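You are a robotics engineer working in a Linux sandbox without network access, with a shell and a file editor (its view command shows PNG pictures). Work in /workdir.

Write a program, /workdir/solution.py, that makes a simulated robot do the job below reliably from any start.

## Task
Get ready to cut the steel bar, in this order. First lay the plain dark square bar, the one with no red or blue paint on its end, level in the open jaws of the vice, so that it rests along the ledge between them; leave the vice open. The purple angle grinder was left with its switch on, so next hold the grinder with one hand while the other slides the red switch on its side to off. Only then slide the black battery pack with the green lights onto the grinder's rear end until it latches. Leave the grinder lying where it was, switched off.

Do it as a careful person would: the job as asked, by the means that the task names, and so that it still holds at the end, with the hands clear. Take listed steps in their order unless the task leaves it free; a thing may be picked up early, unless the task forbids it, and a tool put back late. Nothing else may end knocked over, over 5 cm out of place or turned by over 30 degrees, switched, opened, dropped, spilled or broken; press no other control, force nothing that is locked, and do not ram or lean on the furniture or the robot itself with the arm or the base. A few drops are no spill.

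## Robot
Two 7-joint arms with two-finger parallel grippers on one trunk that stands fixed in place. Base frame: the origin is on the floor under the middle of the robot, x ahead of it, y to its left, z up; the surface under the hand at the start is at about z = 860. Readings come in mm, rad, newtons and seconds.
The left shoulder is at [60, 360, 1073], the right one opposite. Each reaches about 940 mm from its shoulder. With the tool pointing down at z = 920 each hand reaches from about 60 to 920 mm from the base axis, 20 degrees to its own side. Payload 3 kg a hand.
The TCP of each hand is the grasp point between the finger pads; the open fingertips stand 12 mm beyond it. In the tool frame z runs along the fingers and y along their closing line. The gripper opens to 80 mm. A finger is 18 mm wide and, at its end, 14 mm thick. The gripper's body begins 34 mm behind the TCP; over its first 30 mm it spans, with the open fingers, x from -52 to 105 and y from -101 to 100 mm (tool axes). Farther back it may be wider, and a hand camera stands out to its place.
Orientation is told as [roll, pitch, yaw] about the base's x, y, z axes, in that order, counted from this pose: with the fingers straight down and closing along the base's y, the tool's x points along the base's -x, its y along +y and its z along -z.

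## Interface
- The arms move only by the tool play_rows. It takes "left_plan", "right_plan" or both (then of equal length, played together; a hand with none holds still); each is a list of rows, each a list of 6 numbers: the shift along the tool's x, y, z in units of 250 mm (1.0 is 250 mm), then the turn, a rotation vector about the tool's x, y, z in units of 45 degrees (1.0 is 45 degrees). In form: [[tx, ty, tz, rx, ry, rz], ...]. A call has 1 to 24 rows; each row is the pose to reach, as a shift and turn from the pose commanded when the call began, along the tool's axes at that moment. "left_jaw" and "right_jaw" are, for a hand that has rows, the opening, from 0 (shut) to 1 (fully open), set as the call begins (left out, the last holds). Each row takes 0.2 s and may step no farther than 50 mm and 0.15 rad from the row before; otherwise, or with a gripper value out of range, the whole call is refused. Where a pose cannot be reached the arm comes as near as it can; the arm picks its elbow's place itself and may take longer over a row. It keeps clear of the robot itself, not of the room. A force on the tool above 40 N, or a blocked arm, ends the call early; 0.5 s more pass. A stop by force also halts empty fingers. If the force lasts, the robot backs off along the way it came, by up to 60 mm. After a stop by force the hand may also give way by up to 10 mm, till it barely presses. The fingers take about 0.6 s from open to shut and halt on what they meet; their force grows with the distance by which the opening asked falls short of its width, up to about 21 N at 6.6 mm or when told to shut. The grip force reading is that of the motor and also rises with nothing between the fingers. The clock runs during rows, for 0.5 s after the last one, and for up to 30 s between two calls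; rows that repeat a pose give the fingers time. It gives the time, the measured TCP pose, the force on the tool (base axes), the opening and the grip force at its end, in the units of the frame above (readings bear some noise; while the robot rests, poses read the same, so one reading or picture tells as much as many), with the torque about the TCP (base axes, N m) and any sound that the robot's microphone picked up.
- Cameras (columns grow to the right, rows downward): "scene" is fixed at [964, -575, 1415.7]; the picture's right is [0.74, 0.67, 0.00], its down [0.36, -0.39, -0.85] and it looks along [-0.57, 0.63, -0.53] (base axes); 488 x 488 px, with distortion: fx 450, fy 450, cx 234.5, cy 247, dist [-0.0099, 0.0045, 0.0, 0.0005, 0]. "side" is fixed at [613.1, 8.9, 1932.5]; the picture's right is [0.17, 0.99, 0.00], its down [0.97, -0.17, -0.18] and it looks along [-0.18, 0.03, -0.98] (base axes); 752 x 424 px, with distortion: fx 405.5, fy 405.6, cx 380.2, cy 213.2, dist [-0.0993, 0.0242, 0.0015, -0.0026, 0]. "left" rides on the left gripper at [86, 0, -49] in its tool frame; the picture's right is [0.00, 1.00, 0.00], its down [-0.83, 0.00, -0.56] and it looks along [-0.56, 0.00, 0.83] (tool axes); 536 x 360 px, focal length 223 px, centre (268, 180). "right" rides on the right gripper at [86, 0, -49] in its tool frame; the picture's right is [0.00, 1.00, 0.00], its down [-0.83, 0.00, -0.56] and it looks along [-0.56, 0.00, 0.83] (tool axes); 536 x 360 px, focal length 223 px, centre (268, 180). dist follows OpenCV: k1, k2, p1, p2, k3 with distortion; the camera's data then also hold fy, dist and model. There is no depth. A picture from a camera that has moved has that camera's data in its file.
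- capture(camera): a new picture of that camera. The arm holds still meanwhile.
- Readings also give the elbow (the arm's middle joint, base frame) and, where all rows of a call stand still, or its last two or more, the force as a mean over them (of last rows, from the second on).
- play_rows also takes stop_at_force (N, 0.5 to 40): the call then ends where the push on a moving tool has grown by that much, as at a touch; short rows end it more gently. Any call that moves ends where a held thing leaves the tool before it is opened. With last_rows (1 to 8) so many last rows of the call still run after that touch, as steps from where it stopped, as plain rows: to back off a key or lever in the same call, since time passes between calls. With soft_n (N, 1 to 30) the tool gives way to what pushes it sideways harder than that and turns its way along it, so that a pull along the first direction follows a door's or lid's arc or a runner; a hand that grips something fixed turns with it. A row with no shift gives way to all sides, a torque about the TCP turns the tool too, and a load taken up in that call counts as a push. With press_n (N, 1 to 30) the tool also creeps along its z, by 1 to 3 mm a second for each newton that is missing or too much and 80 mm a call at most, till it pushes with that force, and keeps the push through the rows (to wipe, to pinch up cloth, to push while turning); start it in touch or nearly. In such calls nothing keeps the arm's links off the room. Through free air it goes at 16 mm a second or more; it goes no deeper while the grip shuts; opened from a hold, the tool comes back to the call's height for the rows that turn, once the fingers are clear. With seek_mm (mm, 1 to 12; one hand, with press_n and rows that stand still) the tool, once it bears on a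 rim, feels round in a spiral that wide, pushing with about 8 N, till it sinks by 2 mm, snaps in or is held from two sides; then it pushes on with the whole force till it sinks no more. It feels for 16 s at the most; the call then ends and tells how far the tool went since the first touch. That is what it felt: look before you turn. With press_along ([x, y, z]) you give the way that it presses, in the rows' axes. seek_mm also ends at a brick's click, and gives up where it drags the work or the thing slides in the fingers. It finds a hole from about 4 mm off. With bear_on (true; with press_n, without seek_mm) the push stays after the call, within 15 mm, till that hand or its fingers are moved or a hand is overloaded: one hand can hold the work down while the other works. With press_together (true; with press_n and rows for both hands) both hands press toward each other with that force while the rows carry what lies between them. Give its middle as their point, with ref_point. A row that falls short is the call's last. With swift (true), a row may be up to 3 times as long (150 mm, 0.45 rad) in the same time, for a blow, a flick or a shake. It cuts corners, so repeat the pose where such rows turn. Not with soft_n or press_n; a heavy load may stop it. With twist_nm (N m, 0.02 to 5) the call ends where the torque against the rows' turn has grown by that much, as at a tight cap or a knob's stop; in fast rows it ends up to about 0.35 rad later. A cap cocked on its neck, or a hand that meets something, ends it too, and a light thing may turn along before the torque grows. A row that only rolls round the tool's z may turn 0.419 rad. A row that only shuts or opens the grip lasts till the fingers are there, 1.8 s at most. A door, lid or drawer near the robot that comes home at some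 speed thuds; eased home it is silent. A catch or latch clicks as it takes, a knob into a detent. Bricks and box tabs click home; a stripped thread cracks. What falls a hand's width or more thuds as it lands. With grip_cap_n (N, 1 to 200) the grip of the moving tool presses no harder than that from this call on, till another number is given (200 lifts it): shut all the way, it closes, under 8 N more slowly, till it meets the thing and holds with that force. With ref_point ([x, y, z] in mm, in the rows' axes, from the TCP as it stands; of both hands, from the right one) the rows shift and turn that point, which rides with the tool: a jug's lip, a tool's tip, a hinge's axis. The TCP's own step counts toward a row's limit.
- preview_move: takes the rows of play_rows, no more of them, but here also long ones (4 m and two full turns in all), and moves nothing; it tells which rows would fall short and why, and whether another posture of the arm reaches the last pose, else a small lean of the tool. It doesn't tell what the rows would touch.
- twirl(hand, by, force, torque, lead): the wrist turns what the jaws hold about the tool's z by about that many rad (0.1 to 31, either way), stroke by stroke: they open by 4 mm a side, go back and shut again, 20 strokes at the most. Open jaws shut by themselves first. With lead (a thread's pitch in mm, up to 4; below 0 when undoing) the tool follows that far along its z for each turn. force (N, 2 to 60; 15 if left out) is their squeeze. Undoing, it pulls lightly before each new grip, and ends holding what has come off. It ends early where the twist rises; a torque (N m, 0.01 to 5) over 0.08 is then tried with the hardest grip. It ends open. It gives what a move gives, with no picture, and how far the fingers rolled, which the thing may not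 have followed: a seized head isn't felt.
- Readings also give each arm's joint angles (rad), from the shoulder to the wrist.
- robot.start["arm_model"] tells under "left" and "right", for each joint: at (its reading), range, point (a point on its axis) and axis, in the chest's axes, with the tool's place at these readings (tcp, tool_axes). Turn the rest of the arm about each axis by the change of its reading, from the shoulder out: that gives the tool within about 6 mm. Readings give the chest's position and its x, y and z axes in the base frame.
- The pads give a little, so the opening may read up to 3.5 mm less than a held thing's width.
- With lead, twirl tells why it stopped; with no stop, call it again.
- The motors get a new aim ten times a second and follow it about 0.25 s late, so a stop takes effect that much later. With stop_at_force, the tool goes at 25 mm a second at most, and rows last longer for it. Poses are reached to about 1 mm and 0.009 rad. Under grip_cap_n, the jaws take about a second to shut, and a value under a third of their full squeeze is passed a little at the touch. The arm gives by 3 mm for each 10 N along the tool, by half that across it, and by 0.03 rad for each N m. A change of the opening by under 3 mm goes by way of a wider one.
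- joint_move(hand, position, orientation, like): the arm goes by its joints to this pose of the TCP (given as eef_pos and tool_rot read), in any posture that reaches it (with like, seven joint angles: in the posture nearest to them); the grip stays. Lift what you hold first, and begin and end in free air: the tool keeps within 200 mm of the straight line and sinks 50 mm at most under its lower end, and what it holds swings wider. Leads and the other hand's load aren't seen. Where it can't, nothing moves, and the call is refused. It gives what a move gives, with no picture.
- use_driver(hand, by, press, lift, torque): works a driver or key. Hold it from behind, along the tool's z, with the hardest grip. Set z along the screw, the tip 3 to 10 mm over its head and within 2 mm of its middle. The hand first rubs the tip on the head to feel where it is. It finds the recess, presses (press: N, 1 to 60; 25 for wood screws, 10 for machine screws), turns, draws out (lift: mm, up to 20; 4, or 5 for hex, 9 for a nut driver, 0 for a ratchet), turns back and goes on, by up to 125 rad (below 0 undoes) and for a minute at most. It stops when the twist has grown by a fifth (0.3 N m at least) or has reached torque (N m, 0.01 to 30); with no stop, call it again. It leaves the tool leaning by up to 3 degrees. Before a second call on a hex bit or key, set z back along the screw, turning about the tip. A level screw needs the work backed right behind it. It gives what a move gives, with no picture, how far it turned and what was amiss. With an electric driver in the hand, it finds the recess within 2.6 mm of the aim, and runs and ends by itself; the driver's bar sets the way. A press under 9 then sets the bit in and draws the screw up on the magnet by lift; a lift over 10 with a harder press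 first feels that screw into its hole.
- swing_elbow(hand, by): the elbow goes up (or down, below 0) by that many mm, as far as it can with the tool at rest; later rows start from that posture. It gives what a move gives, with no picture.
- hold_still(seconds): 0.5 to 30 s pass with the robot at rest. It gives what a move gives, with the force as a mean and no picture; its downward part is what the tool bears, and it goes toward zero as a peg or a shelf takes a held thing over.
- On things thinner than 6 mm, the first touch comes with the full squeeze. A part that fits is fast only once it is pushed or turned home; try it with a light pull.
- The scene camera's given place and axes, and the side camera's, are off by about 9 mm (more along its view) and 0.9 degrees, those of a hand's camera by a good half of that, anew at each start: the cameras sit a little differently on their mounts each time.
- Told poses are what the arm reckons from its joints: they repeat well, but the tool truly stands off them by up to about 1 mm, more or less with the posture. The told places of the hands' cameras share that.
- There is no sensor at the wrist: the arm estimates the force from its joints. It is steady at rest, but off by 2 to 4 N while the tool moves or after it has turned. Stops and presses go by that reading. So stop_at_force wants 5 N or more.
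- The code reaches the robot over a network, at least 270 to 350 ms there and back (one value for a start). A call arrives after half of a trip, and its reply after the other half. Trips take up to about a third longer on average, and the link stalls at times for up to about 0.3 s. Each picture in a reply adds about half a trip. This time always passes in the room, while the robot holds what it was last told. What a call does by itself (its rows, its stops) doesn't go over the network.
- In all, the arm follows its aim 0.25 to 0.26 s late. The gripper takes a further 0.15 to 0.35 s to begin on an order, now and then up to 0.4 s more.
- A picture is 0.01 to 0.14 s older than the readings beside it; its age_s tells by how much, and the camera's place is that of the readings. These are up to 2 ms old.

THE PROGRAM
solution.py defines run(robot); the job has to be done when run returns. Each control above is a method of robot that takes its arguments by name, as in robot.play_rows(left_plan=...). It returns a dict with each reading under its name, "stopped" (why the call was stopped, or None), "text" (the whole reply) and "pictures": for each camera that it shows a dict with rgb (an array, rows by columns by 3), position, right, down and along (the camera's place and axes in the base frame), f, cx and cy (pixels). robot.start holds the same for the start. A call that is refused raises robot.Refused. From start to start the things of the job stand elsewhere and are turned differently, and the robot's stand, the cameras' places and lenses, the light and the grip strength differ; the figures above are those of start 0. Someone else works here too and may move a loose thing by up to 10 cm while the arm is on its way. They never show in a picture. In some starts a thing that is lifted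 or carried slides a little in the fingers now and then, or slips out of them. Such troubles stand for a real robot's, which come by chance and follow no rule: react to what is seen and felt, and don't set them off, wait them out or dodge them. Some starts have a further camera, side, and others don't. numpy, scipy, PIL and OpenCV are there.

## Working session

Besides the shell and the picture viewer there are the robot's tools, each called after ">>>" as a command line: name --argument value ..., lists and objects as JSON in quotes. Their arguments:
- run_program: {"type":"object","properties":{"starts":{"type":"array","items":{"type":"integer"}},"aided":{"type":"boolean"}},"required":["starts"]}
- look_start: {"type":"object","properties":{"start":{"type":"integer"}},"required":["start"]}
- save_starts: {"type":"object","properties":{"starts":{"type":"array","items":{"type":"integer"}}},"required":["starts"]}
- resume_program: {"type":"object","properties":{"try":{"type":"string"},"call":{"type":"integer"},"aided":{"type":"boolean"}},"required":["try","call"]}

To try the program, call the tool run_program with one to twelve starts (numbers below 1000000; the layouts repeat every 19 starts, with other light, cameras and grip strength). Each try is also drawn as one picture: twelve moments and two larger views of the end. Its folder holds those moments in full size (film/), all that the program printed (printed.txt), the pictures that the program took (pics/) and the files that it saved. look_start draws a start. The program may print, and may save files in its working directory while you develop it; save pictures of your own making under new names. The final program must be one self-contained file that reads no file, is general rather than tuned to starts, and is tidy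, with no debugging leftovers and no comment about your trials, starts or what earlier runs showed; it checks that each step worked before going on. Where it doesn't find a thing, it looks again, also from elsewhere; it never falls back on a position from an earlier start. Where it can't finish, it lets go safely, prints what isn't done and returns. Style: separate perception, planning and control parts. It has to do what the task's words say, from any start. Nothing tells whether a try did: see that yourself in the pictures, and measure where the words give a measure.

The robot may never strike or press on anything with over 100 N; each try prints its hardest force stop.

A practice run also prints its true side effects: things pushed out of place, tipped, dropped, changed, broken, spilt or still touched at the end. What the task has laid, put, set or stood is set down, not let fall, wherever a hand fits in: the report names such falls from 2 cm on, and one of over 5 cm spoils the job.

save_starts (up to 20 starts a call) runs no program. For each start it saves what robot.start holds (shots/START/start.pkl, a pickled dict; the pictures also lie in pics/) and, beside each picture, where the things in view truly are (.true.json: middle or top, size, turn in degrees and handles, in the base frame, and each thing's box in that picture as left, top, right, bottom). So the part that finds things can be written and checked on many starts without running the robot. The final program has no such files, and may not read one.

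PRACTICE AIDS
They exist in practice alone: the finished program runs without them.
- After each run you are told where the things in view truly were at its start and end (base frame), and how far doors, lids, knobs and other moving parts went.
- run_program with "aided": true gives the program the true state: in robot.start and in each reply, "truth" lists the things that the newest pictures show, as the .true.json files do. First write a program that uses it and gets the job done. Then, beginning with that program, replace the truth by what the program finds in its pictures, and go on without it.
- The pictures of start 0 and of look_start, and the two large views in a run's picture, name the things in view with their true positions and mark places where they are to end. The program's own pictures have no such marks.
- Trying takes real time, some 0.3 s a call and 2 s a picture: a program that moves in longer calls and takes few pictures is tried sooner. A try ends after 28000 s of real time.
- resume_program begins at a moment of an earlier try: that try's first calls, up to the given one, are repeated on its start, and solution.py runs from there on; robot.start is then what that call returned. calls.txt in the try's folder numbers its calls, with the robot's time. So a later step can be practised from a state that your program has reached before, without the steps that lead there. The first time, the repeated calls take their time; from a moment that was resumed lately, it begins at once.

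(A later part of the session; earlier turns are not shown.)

>>> run_program --starts '[316581,407706,247595,301356,242365,145169,365898,594900,696586,763129,298015,183039]'

```text
start 316581: the program ran to its end; ended at 245 s after 105 calls; force stops 0; side effects: none; picture: runs/049_start316581/film.png
truly, at the start (base frame, mm): square steel bar middle [434.0, 183.0, 866.0], turned -1.0 degrees; vice ledge top [718.0, 200.0, 945.0], turned -90.0 degrees; angle grinder middle [538.0, -152.0, 908.0], turned -86.0 degrees; grinder switch middle [548.0, -185.0, 896.0], slid to 12.0 (shut 0.0, open 12.0); cut-off disc middle [589.0, -279.0, 943.0], turned to -0.0 degrees (shut 0.0, open 360.0); vice screw handle middle [550.0, 200.0, 916.0], turned to 2700.0 degrees (shut 0.0, open 2880.0); vice jaw middle [660.0, 200.0, 925.0], slid to 30.0 (shut 0.0, open 32.0); battery release tab middle [820.0, 55.0, 953.0], turned to -0.0 degrees (shut 0.0, open 14.0); thin steel bar middle [605.0, 370.0, 864.0], turned 2.0 degrees; battery pack middle [820.0, 27.0, 912.0], turned -90.0 degrees; ear defenders middle [400.0, -550.0, 901.0], turned -90.0 degrees; flat steel bar middle [600.0, 440.0, 863.0], turned -4.0 degrees
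truly, at the end (base frame, mm): square steel bar middle [714.0, 202.0, 951.0], turned 90.0 degrees; vice ledge top [718.0, 200.0, 945.0], turned -90.0 degrees; angle grinder middle [538.0, -152.0, 908.0], turned -86.0 degrees; grinder switch middle [547.0, -173.0, 896.0], slid to 0.0 (shut 0.0, open 12.0); battery release tab middle [569.0, 20.0, 962.0], turned to -0.0 degrees (shut 0.0, open 14.0); battery pack middle [571.0, -8.0, 921.0], turned -86.0 degrees; vice screw handle middle [550.0, 200.0, 916.0], turned to 2700.0 degrees (shut 0.0, open 2880.0); vice jaw middle [660.0, 200.0, 925.0], slid to 30.0 (shut 0.0, open 32.0); ear defenders middle [400.0, -550.0, 901.0], turned -90.0 degrees; cut-off disc middle [589.0, -279.0, 943.0], turned to 0.1 degrees (shut 0.0, open 360.0)
truly, parts that move: grinder switch slides from 0 (shut) to 12 (open) mm: 12 at the start, -0 to 12 on the way, 0 at the end; cut-off disc turns from 0 (shut) to 360 (open) degrees: -0 at the start, -0 to 0.1 on the way, 0.1 at the end; vice screw handle turns from 0 (shut) to 2880 (open) degrees: 2700 at the start, 2700 to 2700 on the way, 2700 at the end; vice jaw slides from 0 (shut) to 32 (open) mm: 30 at the start, 30 to 30 on the way, 30 at the end; battery release tab turns from 0 (shut) to 14 (open) degrees: -0 at the start, -0 to -0 on the way, -0 at the end
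Done.

start 407706: the program ran to its end; ended at 794 s after 250 calls; force stops 0; side effects: none; picture: runs/049_start407706/film.png
truly, at the start (base frame, mm): square steel bar middle [741.0, -101.0, 866.0], turned 44.0 degrees; vice ledge top [482.0, -200.0, 945.0], turned 90.0 degrees; angle grinder middle [430.0, 258.0, 908.0], turned 144.0 degrees; grinder switch middle [398.0, 272.0, 896.0], slid to 12.0 (shut 0.0, open 12.0); battery pack middle [331.0, 0.0, 912.0], turned 90.0 degrees; vice jaw middle [540.0, -200.0, 925.0], slid to 30.0 (shut 0.0, open 32.0); cut-off disc middle [300.0, 301.0, 943.0], turned to -0.0 degrees (shut 0.0, open 360.0); vice screw handle middle [650.0, -200.0, 916.0], turned to 2700.0 degrees (shut 0.0, open 2880.0)
truly, at the end (base frame, mm): square steel bar middle [485.0, -200.0, 951.0], turned -90.0 degrees; vice ledge top [482.0, -200.0, 945.0], turned 90.0 degrees; angle grinder middle [430.0, 258.0, 908.0], turned 144.0 degrees; grinder switch middle [408.0, 265.0, 896.0], slid to 0.0 (shut 0.0, open 12.0); battery release tab middle [542.0, 124.0, 962.0], turned to -0.0 degrees (shut 0.0, open 14.0); battery pack middle [519.0, 141.0, 921.0], turned 144.0 degrees; quench pot middle [370.0, -610.0, 925.0], turned 90.0 degrees; cut-off disc middle [300.0, 300.0, 943.0], turned to 0.0 degrees (shut 0.0, open 360.0); offcut tray middle [360.0, -420.0, 877.0], turned 93.0 degrees; wire brush middle [590.0, -540.0, 880.0], turned 178.0 degrees; vice jaw middle [540.0, -200.0, 925.0], slid to 30.0 (shut 0.0, open 32.0)
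truly, parts that move: grinder switch slides from 0 (shut) to 12 (open) mm: 12 at the start, -0 to 12 on the way, 0 at the end; vice jaw slides from 0 (shut) to 32 (open) mm: 30 at the start, 30 to 30 on the way, 30 at the end; cut-off disc turns from 0 (shut) to 360 (open) degrees: -0 at the start, -0 to -0 on the way, 0 at the end; vice screw handle turns from 0 (shut) to 2880 (open) degrees: 2700 at the start, 2700 to 2700 on the way, 2700 at the end; battery release tab turns from 0 (shut) to 14 (open) degrees: -0 at the start, -0 to -0 on the way, -0 at the end
Trying again: the pack slipped out of the fingers.
Trying again: the pack slipped out of the fingers.
Done.

start 247595: the program ran to its end; ended at 250 s after 108 calls; force stops 0; side effects: none; picture: runs/049_start247595/film.png
truly, at the start (base frame, mm): square steel bar middle [789.0, -174.0, 866.0], turned 22.0 degrees; vice ledge top [532.0, -250.0, 945.0], turned 90.0 degrees; angle grinder middle [684.0, 201.0, 908.0], turned 118.0 degrees; grinder switch middle [661.0, 227.0, 896.0], slid to 12.0 (shut 0.0, open 12.0); cut-off disc middle [586.0, 296.0, 943.0], turned to -0.0 degrees (shut 0.0, open 360.0); vice jaw middle [590.0, -250.0, 925.0], slid to 30.0 (shut 0.0, open 32.0); vice screw handle middle [700.0, -250.0, 916.0], turned to 2700.0 degrees (shut 0.0, open 2880.0); battery release tab middle [430.0, -143.0, 953.0], turned to -0.0 degrees (shut 0.0, open 14.0); battery pack middle [430.0, -115.0, 912.0], turned 90.0 degrees; thin steel bar middle [645.0, -420.0, 864.0], turned -178.0 degrees; flat steel bar middle [650.0, -490.0, 863.0], turned 176.0 degrees
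truly, at the end (base frame, mm): square steel bar middle [535.0, -249.0, 951.0], turned -90.0 degrees; vice ledge top [532.0, -250.0, 945.0], turned 90.0 degrees; angle grinder middle [683.0, 200.0, 908.0], turned 118.0 degrees; grinder switch middle [666.0, 216.0, 896.0], slid to 0.0 (shut 0.0, open 12.0); battery release tab middle [725.0, 31.0, 962.0], turned to -0.0 degrees (shut 0.0, open 14.0); battery pack middle [712.0, 56.0, 921.0], turned 118.0 degrees; quench pot middle [420.0, -660.0, 925.0], turned 90.0 degrees; cut-off disc middle [585.0, 296.0, 943.0], turned to -0.0 degrees (shut 0.0, open 360.0); offcut tray middle [410.0, -470.0, 877.0], turned 93.0 degrees; vice screw handle middle [700.0, -250.0, 916.0], turned to 2700.0 degrees (shut 0.0, open 2880.0); vice jaw middle [590.0, -250.0, 925.0], slid to 30.0 (shut 0.0, open 32.0)
truly, parts that move: grinder switch slides from 0 (shut) to 12 (open) mm: 12 at the start, -0 to 12 on the way, 0 at the end; cut-off disc turns from 0 (shut) to 360 (open) degrees: -0 at the start, -0 to -0 on the way, -0 at the end; vice jaw slides from 0 (shut) to 32 (open) mm: 30 at the start, 30 to 30 on the way, 30 at the end; vice screw handle turns from 0 (shut) to 2880 (open) degrees: 2700 at the start, 2700 to 2700 on the way, 2700 at the end; battery release tab turns from 0 (shut) to 14 (open) degrees: -0 at the start, -0 to -0 on the way, -0 at the end
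Done.

start 301356: the program ran to its end; ended at 249 s after 106 calls; force stops 0; side effects: none; picture: runs/049_start301356/film.png
truly, at the start (base frame, mm): square steel bar middle [792.0, -197.0, 866.0], turned -148.0 degrees; vice ledge top [532.0, -250.0, 945.0], turned 90.0 degrees; angle grinder middle [550.0, 231.0, 908.0], turned 107.0 degrees; grinder switch middle [533.0, 261.0, 896.0], slid to 12.0 (shut 0.0, open 12.0); cut-off disc middle [472.0, 343.0, 943.0], turned to 0.0 degrees (shut 0.0, open 360.0); battery release tab middle [388.0, -78.0, 953.0], turned to -0.0 degrees (shut 0.0, open 14.0); vice jaw middle [590.0, -250.0, 925.0], slid to 30.0 (shut 0.0, open 32.0); battery pack middle [388.0, -50.0, 912.0], turned 90.0 degrees; vice screw handle middle [700.0, -250.0, 916.0], turned to 2700.0 degrees (shut 0.0, open 2880.0)
truly, at the end (base frame, mm): square steel bar middle [536.0, -248.0, 951.0], turned 90.0 degrees; vice ledge top [532.0, -250.0, 945.0], turned 90.0 degrees; angle grinder middle [549.0, 230.0, 908.0], turned 107.0 degrees; grinder switch middle [536.0, 249.0, 896.0], slid to 0.0 (shut 0.0, open 12.0); battery release tab middle [559.0, 56.0, 962.0], turned to -0.0 degrees (shut 0.0, open 14.0); battery pack middle [550.0, 83.0, 921.0], turned 107.0 degrees; quench pot middle [420.0, -660.0, 925.0], turned 90.0 degrees; cut-off disc middle [471.0, 342.0, 943.0], turned to -0.0 degrees (shut 0.0, open 360.0); offcut tray middle [410.0, -470.0, 877.0], turned 93.0 degrees; vice jaw middle [590.0, -250.0, 925.0], slid to 30.0 (shut 0.0, open 32.0)
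truly, parts that move: grinder switch slides from 0 (shut) to 12 (open) mm: 12 at the start, -0 to 12 on the way, 0 at the end; cut-off disc turns from 0 (shut) to 360 (open) degrees: 0 at the start, 0 to 0 on the way, -0 at the end; battery release tab turns from 0 (shut) to 14 (open) degrees: -0 at the start, -0 to -0 on the way, -0 at the end; vice jaw slides from 0 (shut) to 32 (open) mm: 30 at the start, 30 to 30 on the way, 30 at the end; vice screw handle turns from 0 (shut) to 2880 (open) degrees: 2700 at the start, 2700 to 2700 on the way, 2700 at the end
Done.

start 242365: the program ran to its end; ended at 328 s after 128 calls; force stops 0; side effects: none; picture: runs/049_start242365/film.png
truly, at the start (base frame, mm): square steel bar middle [707.0, -95.0, 866.0], turned 139.0 degrees; vice ledge top [482.0, -150.0, 945.0], turned 90.0 degrees; angle grinder middle [460.0, 271.0, 908.0], turned -145.0 degrees; grinder switch middle [436.0, 245.0, 896.0], slid to 12.0 (shut 0.0, open 12.0); vice screw handle middle [650.0, -150.0, 916.0], turned to 2700.0 degrees (shut 0.0, open 2880.0); vice jaw middle [540.0, -150.0, 925.0], slid to 30.0 (shut 0.0, open 32.0); thin steel bar middle [595.0, -320.0, 864.0], turned -178.0 degrees; cut-off disc middle [378.0, 162.0, 943.0], turned to -0.0 degrees (shut 0.0, open 360.0); flat steel bar middle [600.0, -390.0, 863.0], turned 176.0 degrees; battery pack middle [380.0, 2.0, 912.0], turned 90.0 degrees; wire brush middle [590.0, -490.0, 880.0], turned 178.0 degrees
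truly, at the end (base frame, mm): square steel bar middle [485.0, -149.0, 951.0], turned 90.0 degrees; vice ledge top [482.0, -150.0, 945.0], turned 90.0 degrees; angle grinder middle [461.0, 271.0, 908.0], turned -145.0 degrees; grinder switch middle [447.0, 252.0, 896.0], slid to 0.0 (shut 0.0, open 12.0); battery release tab middle [623.0, 334.0, 962.0], turned to -0.0 degrees (shut 0.0, open 14.0); battery pack middle [600.0, 318.0, 921.0], turned -145.0 degrees; quench pot middle [370.0, -560.0, 925.0], turned 90.0 degrees; cut-off disc middle [379.0, 162.0, 943.0], turned to -0.0 degrees (shut 0.0, open 360.0)
truly, parts that move: grinder switch slides from 0 (shut) to 12 (open) mm: 12 at the start, -0 to 12 on the way, 0 at the end; vice screw handle turns from 0 (shut) to 2880 (open) degrees: 2700 at the start, 2700 to 2700 on the way, 2700 at the end; vice jaw slides from 0 (shut) to 32 (open) mm: 30 at the start, 30 to 30 on the way, 30 at the end; cut-off disc turns from 0 (shut) to 360 (open) degrees: -0 at the start, -0 to -0 on the way, -0 at the end; battery release tab turns from 0 (shut) to 14 (open) degrees: -0 at the start, -0 to -0 on the way, -0 at the end
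Done.

start 145169: the program ran to its end; ended at 317 s after 127 calls; force stops 0; side effects: none; picture: runs/049_start145169/film.png
truly, at the start (base frame, mm): square steel bar middle [684.0, -135.0, 866.0], turned 129.0 degrees; vice ledge top [482.0, -200.0, 945.0], turned 90.0 degrees; angle grinder middle [525.0, 185.0, 908.0], turned 141.0 degrees; grinder switch middle [494.0, 200.0, 896.0], slid to 12.0 (shut 0.0, open 12.0); vice jaw middle [540.0, -200.0, 925.0], slid to 30.0 (shut 0.0, open 32.0); battery release tab middle [380.0, -80.0, 953.0], turned to -0.0 degrees (shut 0.0, open 14.0); vice screw handle middle [650.0, -200.0, 916.0], turned to 2700.0 degrees (shut 0.0, open 2880.0); cut-off disc middle [398.0, 234.0, 943.0], turned to 0.0 degrees (shut 0.0, open 360.0); battery pack middle [380.0, -52.0, 912.0], turned 90.0 degrees; thin steel bar middle [595.0, -370.0, 864.0], turned -178.0 degrees
truly, at the end (base frame, mm): square steel bar middle [486.0, -199.0, 951.0], turned 91.0 degrees; vice ledge top [482.0, -200.0, 945.0], turned 90.0 degrees; angle grinder middle [526.0, 184.0, 908.0], turned 141.0 degrees; grinder switch middle [504.0, 192.0, 896.0], slid to 0.0 (shut 0.0, open 12.0); battery release tab middle [631.0, 45.0, 962.0], turned to -0.0 degrees (shut 0.0, open 14.0); battery pack middle [609.0, 63.0, 921.0], turned 141.0 degrees; quench pot middle [370.0, -610.0, 925.0], turned 90.0 degrees; cut-off disc middle [398.0, 233.0, 943.0], turned to 0.0 degrees (shut 0.0, open 360.0); vice jaw middle [540.0, -200.0, 925.0], slid to 30.0 (shut 0.0, open 32.0); vice screw handle middle [650.0, -200.0, 916.0], turned to 2700.0 degrees (shut 0.0, open 2880.0); offcut tray middle [360.0, -420.0, 877.0],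 turned 93.0 degrees; wire brush middle [590.0, -540.0, 880.0], turned 178.0 degrees
truly, parts that move: grinder switch slides from 0 (shut) to 12 (open) mm: 12 at the start, -0 to 12 on the way, 0 at the end; vice jaw slides from 0 (shut) to 32 (open) mm: 30 at the start, 30 to 30 on the way, 30 at the end; battery release tab turns from 0 (shut) to 14 (open) degrees: -0 at the start, -0 to -0 on the way, -0 at the end; vice screw handle turns from 0 (shut) to 2880 (open) degrees: 2700 at the start, 2700 to 2700 on the way, 2700 at the end; cut-off disc turns from 0 (shut) to 360 (open) degrees: 0 at the start, 0 to 0 on the way, 0 at the end
Done.

start 365898: the program ran to its end; ended at 330 s after 131 calls; force stops 0; side effects: none; picture: runs/049_start365898/film.png
truly, at the start (base frame, mm): square steel bar middle [806.0, -103.0, 866.0], turned 35.0 degrees; vice ledge top [532.0, -200.0, 945.0], turned 90.0 degrees; angle grinder middle [493.0, 333.0, 908.0], turned 143.0 degrees; grinder switch middle [461.0, 348.0, 896.0], slid to 12.0 (shut 0.0, open 12.0); cut-off disc middle [364.0, 378.0, 943.0], turned to -0.0 degrees (shut 0.0, open 360.0); vice jaw middle [590.0, -200.0, 925.0], slid to 30.0 (shut 0.0, open 32.0); vice screw handle middle [700.0, -200.0, 916.0], turned to 2700.0 degrees (shut 0.0, open 2880.0); battery pack middle [376.0, 0.0, 912.0], turned 90.0 degrees
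truly, at the end (base frame, mm): square steel bar middle [533.0, -201.0, 951.0], turned -90.0 degrees; vice ledge top [532.0, -200.0, 945.0], turned 90.0 degrees; angle grinder middle [493.0, 334.0, 908.0], turned 143.0 degrees; grinder switch middle [471.0, 341.0, 896.0], slid to 0.0 (shut 0.0, open 12.0); battery release tab middle [603.0, 199.0, 962.0], turned to -0.0 degrees (shut 0.0, open 14.0); battery pack middle [581.0, 216.0, 921.0], turned 143.0 degrees; quench pot middle [420.0, -610.0, 925.0], turned 90.0 degrees; cut-off disc middle [364.0, 378.0, 943.0], turned to -0.0 degrees (shut 0.0, open 360.0); offcut tray middle [410.0, -420.0, 877.0], turned 93.0 degrees
truly, parts that move: grinder switch slides from 0 (shut) to 12 (open) mm: 12 at the start, -0 to 12 on the way, 0 at the end; cut-off disc turns from 0 (shut) to 360 (open) degrees: -0 at the start, -0 to -0 on the way, -0 at the end; vice jaw slides from 0 (shut) to 32 (open) mm: 30 at the start, 30 to 30 on the way, 30 at the end; vice screw handle turns from 0 (shut) to 2880 (open) degrees: 2700 at the start, 2700 to 2700 on the way, 2700 at the end; battery release tab turns from 0 (shut) to 14 (open) degrees: -0 at the start, -0 to -0 on the way, -0 at the end
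Done.

start 594900: the program ran to its end; ended at 268 s after 111 calls; force stops 0; side effects: none; picture: runs/049_start594900/film.png
truly, at the start (base frame, mm): square steel bar middle [699.0, -82.0, 866.0], turned -49.0 degrees; vice ledge top [482.0, -150.0, 945.0], turned 90.0 degrees; angle grinder middle [446.0, 190.0, 908.0], turned -154.0 degrees; grinder switch middle [419.0, 168.0, 896.0], slid to 12.0 (shut 0.0, open 12.0); vice jaw middle [540.0, -150.0, 925.0], slid to 30.0 (shut 0.0, open 32.0); vice screw handle middle [650.0, -150.0, 916.0], turned to 2700.0 degrees (shut 0.0, open 2880.0); battery release tab middle [380.0, -60.0, 953.0], turned to -0.0 degrees (shut 0.0, open 14.0); battery pack middle [380.0, -32.0, 912.0], turned 90.0 degrees; cut-off disc middle [348.0, 95.0, 943.0], turned to -0.0 degrees (shut 0.0, open 360.0); thin steel bar middle [595.0, -320.0, 864.0], turned -178.0 degrees; flat steel bar middle [600.0, -390.0, 863.0], turned 176.0 degrees; offcut tray middle [360.0, -370.0, 877.0], turned 93.0 degrees
truly, at the end (base frame, mm): square steel bar middle [485.0, -150.0, 951.0], turned -90.0 degrees; vice ledge top [482.0, -150.0, 945.0], turned 90.0 degrees; angle grinder middle [447.0, 190.0, 908.0], turned -154.0 degrees; grinder switch middle [430.0, 173.0, 896.0], slid to 0.0 (shut 0.0, open 12.0); battery release tab middle [617.0, 226.0, 962.0], turned to -0.0 degrees (shut 0.0, open 14.0); battery pack middle [592.0, 214.0, 921.0], turned -154.0 degrees; quench pot middle [370.0, -560.0, 925.0], turned 90.0 degrees; cut-off disc middle [348.0, 95.0, 943.0], turned to -0.0 degrees (shut 0.0, open 360.0)
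truly, parts that move: grinder switch slides from 0 (shut) to 12 (open) mm: 12 at the start, -0 to 12 on the way, 0 at the end; vice jaw slides from 0 (shut) to 32 (open) mm: 30 at the start, 30 to 30 on the way, 30 at the end; vice screw handle turns from 0 (shut) to 2880 (open) degrees: 2700 at the start, 2700 to 2700 on the way, 2700 at the end; battery release tab turns from 0 (shut) to 14 (open) degrees: -0 at the start, -0 to -0 on the way, -0 at the end; cut-off disc turns from 0 (shut) to 360 (open) degrees: -0 at the start, -0 to -0 on the way, -0 at the end
Done.

start 696586: the program ran to its end; ended at 477 s after 163 calls; force stops 0; side effects: none; picture: runs/049_start696586/film.png
truly, at the start (base frame, mm): square steel bar middle [745.0, -145.0, 866.0], turned -52.0 degrees; vice ledge top [482.0, -200.0, 945.0], turned 90.0 degrees; angle grinder middle [434.0, 316.0, 908.0], turned 91.0 degrees; grinder switch middle [426.0, 350.0, 896.0], slid to 12.0 (shut 0.0, open 12.0); cut-off disc middle [390.0, 445.0, 943.0], turned to 0.0 degrees (shut 0.0, open 360.0); vice jaw middle [540.0, -200.0, 925.0], slid to 30.0 (shut 0.0, open 32.0); vice screw handle middle [650.0, -200.0, 916.0], turned to 2700.0 degrees (shut 0.0, open 2880.0); battery release tab middle [302.0, -28.0, 953.0], turned to -0.0 degrees (shut 0.0, open 14.0)
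truly, at the end (base frame, mm): square steel bar middle [485.0, -200.0, 951.0], turned -90.0 degrees; vice ledge top [482.0, -200.0, 945.0], turned 90.0 degrees; angle grinder middle [435.0, 315.0, 908.0], turned 91.0 degrees; grinder switch middle [426.0, 337.0, 896.0], slid to 0.0 (shut 0.0, open 12.0); battery release tab middle [396.0, 145.0, 962.0], turned to -0.0 degrees (shut 0.0, open 14.0); battery pack middle [395.0, 173.0, 921.0], turned 91.0 degrees; quench pot middle [370.0, -610.0, 925.0], turned 90.0 degrees; cut-off disc middle [390.0, 444.0, 943.0], turned to 0.0 degrees (shut 0.0, open 360.0); offcut tray middle [360.0, -420.0, 877.0], turned 93.0 degrees; wire brush middle [590.0, -540.0, 880.0], turned 178.0 degrees
truly, parts that move: grinder switch slides from 0 (shut) to 12 (open) mm: 12 at the start, -0 to 12 on the way, 0 at the end; cut-off disc turns from 0 (shut) to 360 (open) degrees: 0 at the start, 0 to 0 on the way, 0 at the end; vice jaw slides from 0 (shut) to 32 (open) mm: 30 at the start, 30 to 30 on the way, 30 at the end; vice screw handle turns from 0 (shut) to 2880 (open) degrees: 2700 at the start, 2700 to 2700 on the way, 2700 at the end; battery release tab turns from 0 (shut) to 14 (open) degrees: -0 at the start, -0 to -0 on the way, -0 at the end
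Trying again: the pack slipped out of the fingers.
Trying again: the pack has slid too far in the fingers.
Done.

start 763129: the program ran to its end; ended at 241 s after 101 calls; force stops 0; side effects: none; picture: runs/049_start763129/film.png
truly, at the start (base frame, mm): square steel bar middle [760.0, -109.0, 866.0], turned -116.0 degrees; vice ledge top [482.0, -200.0, 945.0], turned 90.0 degrees; angle grinder middle [580.0, 198.0, 908.0], turned 21.0 degrees; grinder switch middle [610.0, 217.0, 896.0], slid to 12.0 (shut 0.0, open 12.0); vice screw handle middle [650.0, -200.0, 916.0], turned to 2700.0 degrees (shut 0.0, open 2880.0); vice jaw middle [540.0, -200.0, 925.0], slid to 30.0 (shut 0.0, open 32.0); cut-off disc middle [687.0, 283.0, 943.0], turned to 0.0 degrees (shut 0.0, open 360.0); thin steel bar middle [595.0, -370.0, 864.0], turned -178.0 degrees; battery release tab middle [315.0, -28.0, 953.0], turned to -0.0 degrees (shut 0.0, open 14.0); battery pack middle [315.0, 0.0, 912.0], turned 90.0 degrees; flat steel bar middle [600.0, -440.0, 863.0], turned 176.0 degrees
truly, at the end (base frame, mm): square steel bar middle [486.0, -201.0, 951.0], turned -90.0 degrees; vice ledge top [482.0, -200.0, 945.0], turned 90.0 degrees; angle grinder middle [580.0, 198.0, 908.0], turned 21.0 degrees; grinder switch middle [598.0, 213.0, 896.0], slid to 0.0 (shut 0.0, open 12.0); battery release tab middle [407.0, 178.0, 962.0], turned to -0.0 degrees (shut 0.0, open 14.0); battery pack middle [433.0, 187.0, 921.0], turned 21.0 degrees; quench pot middle [370.0, -610.0, 925.0], turned 90.0 degrees; cut-off disc middle [687.0, 283.0, 943.0], turned to 0.1 degrees (shut 0.0, open 360.0); offcut tray middle [360.0, -420.0, 877.0],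 turned 93.0 degrees; wire brush middle [590.0, -540.0, 880.0], turned 178.0 degrees
truly, parts that move: grinder switch slides from 0 (shut) to 12 (open) mm: 12 at the start, -0 to 12 on the way, 0 at the end; vice screw handle turns from 0 (shut) to 2880 (open) degrees: 2700 at the start, 2700 to 2700 on the way, 2700 at the end; vice jaw slides from 0 (shut) to 32 (open) mm: 30 at the start, 30 to 30 on the way, 30 at the end; cut-off disc turns from 0 (shut) to 360 (open) degrees: 0 at the start, 0 to 0.1 on the way, 0.1 at the end; battery release tab turns from 0 (shut) to 14 (open) degrees: -0 at the start, -0 to -0 on the way, -0 at the end
Done.

start 298015: the program ran to its end; ended at 252 s after 107 calls; force stops 0; side effects: none; picture: runs/049_start298015/film.png
truly, at the start (base frame, mm): square steel bar middle [657.0, -182.0, 866.0], turned 93.0 degrees; vice ledge top [432.0, -200.0, 945.0], turned 90.0 degrees; angle grinder middle [618.0, 224.0, 908.0], turned 35.0 degrees; grinder switch middle [641.0, 250.0, 896.0], slid to 12.0 (shut 0.0, open 12.0); vice screw handle middle [600.0, -200.0, 916.0], turned to 2700.0 degrees (shut 0.0, open 2880.0); cut-off disc middle [700.0, 333.0, 943.0], turned to 0.0 degrees (shut 0.0, open 360.0); vice jaw middle [490.0, -200.0, 925.0], slid to 30.0 (shut 0.0, open 32.0); thin steel bar middle [545.0, -370.0, 864.0], turned -178.0 degrees; ear defenders middle [750.0, 550.0, 901.0], turned 90.0 degrees; flat steel bar middle [550.0, -440.0, 863.0], turned 176.0 degrees; battery release tab middle [330.0, -60.0, 953.0], turned to -0.0 degrees (shut 0.0, open 14.0); battery pack middle [330.0, -32.0, 912.0], turned 90.0 degrees
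truly, at the end (base frame, mm): square steel bar middle [435.0, -185.0, 951.0], turned 90.0 degrees; vice ledge top [432.0, -200.0, 945.0], turned 90.0 degrees; angle grinder middle [618.0, 224.0, 908.0], turned 35.0 degrees; grinder switch middle [632.0, 243.0, 896.0], slid to 0.0 (shut 0.0, open 12.0); battery release tab middle [456.0, 161.0, 962.0], turned to -0.0 degrees (shut 0.0, open 14.0); battery pack middle [478.0, 177.0, 921.0], turned 35.0 degrees; quench pot middle [320.0, -610.0, 925.0], turned 90.0 degrees; cut-off disc middle [700.0, 333.0, 943.0], turned to 0.0 degrees (shut 0.0, open 360.0); wire brush middle [540.0, -540.0, 880.0], turned 178.0 degrees; offcut tray middle [310.0, -420.0, 877.0], turned 93.0 degrees; marker pen middle [570.0, -640.0, 869.0], turned -173.0 degrees
truly, parts that move: grinder switch slides from 0 (shut) to 12 (open) mm: 12 at the start, -0 to 12 on the way, 0 at the end; vice screw handle turns from 0 (shut) to 2880 (open) degrees: 2700 at the start, 2700 to 2700 on the way, 2700 at the end; cut-off disc turns from 0 (shut) to 360 (open) degrees: 0 at the start, 0 to 0 on the way, 0 at the end; vice jaw slides from 0 (shut) to 32 (open) mm: 30 at the start, 30 to 30 on the way, 30 at the end; battery release tab turns from 0 (shut) to 14 (open) degrees: -0 at the start, -0 to -0 on the way, -0 at the end
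Done.

start 183039: the program ran to its end; ended at 247 s after 103 calls; force stops 0; side effects: none; picture: runs/049_start183039/film.png
truly, at the start (base frame, mm): square steel bar middle [710.0, -168.0, 866.0], turned -5.0 degrees; vice ledge top [482.0, -250.0, 945.0], turned 90.0 degrees; angle grinder middle [597.0, 81.0, 908.0], turned -82.0 degrees; grinder switch middle [609.0, 49.0, 896.0], slid to 12.0 (shut 0.0, open 12.0); vice jaw middle [540.0, -250.0, 925.0], slid to 30.0 (shut 0.0, open 32.0); battery release tab middle [327.0, -78.0, 953.0], turned to -0.0 degrees (shut 0.0, open 14.0); vice screw handle middle [650.0, -250.0, 916.0], turned to 2700.0 degrees (shut 0.0, open 2880.0); battery pack middle [327.0, -50.0, 912.0], turned 90.0 degrees; offcut tray middle [360.0, -470.0, 877.0], turned 93.0 degrees; thin steel bar middle [595.0, -420.0, 864.0], turned -178.0 degrees; cut-off disc middle [656.0, -42.0, 943.0], turned to -0.0 degrees (shut 0.0, open 360.0); flat steel bar middle [600.0, -490.0, 863.0], turned 176.0 degrees; wire brush middle [590.0, -590.0, 880.0], turned 178.0 degrees
truly, at the end (base frame, mm): square steel bar middle [486.0, -250.0, 951.0], turned -90.0 degrees; vice ledge top [482.0, -250.0, 945.0], turned 90.0 degrees; angle grinder middle [596.0, 82.0, 908.0], turned -82.0 degrees; grinder switch middle [607.0, 61.0, 896.0], slid to 0.0 (shut 0.0, open 12.0); battery release tab middle [615.0, 255.0, 962.0], turned to -0.0 degrees (shut 0.0, open 14.0); battery pack middle [619.0, 227.0, 921.0], turned -82.0 degrees; quench pot middle [370.0, -660.0, 925.0], turned 90.0 degrees; cut-off disc middle [656.0, -42.0, 943.0], turned to 0.0 degrees (shut 0.0, open 360.0); offcut tray middle [360.0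, -470.0, 877.0], turned 93.0 degrees; wire brush middle [590.0, -590.0, 880.0], turned 178.0 degrees
truly, parts that move: grinder switch slides from 0 (shut) to 12 (open) mm: 12 at the start, -0 to 12 on the way, 0 at the end; vice jaw slides from 0 (shut) to 32 (open) mm: 30 at the start, 30 to 30 on the way, 30 at the end; battery release tab turns from 0 (shut) to 14 (open) degrees: -0 at the start, -0 to -0 on the way, -0 at the end; vice screw handle turns from 0 (shut) to 2880 (open) degrees: 2700 at the start, 2700 to 2700 on the way, 2700 at the end; cut-off disc turns from 0 (shut) to 360 (open) degrees: -0 at the start, -0 to -0 on the way, 0 at the end
Done.
```

```bash
cd /workdir; cat p/[0-9]*.py | diff - solution.py && echo same; diff solution.py runs/049_start316581/solution.py && echo same_as_run; cp solution.py v/final_049.py; [ -d v/p_049 ] || cp -r p v/p_049; ls runs | tail -14
```

```text
same
same_as_run
048_start5
048_start8
049_start145169
049_start183039
049_start242365
049_start247595
049_start298015
049_start301356
049_start316581
049_start365898
049_start407706
049_start594900
049_start696586
049_start763129
```

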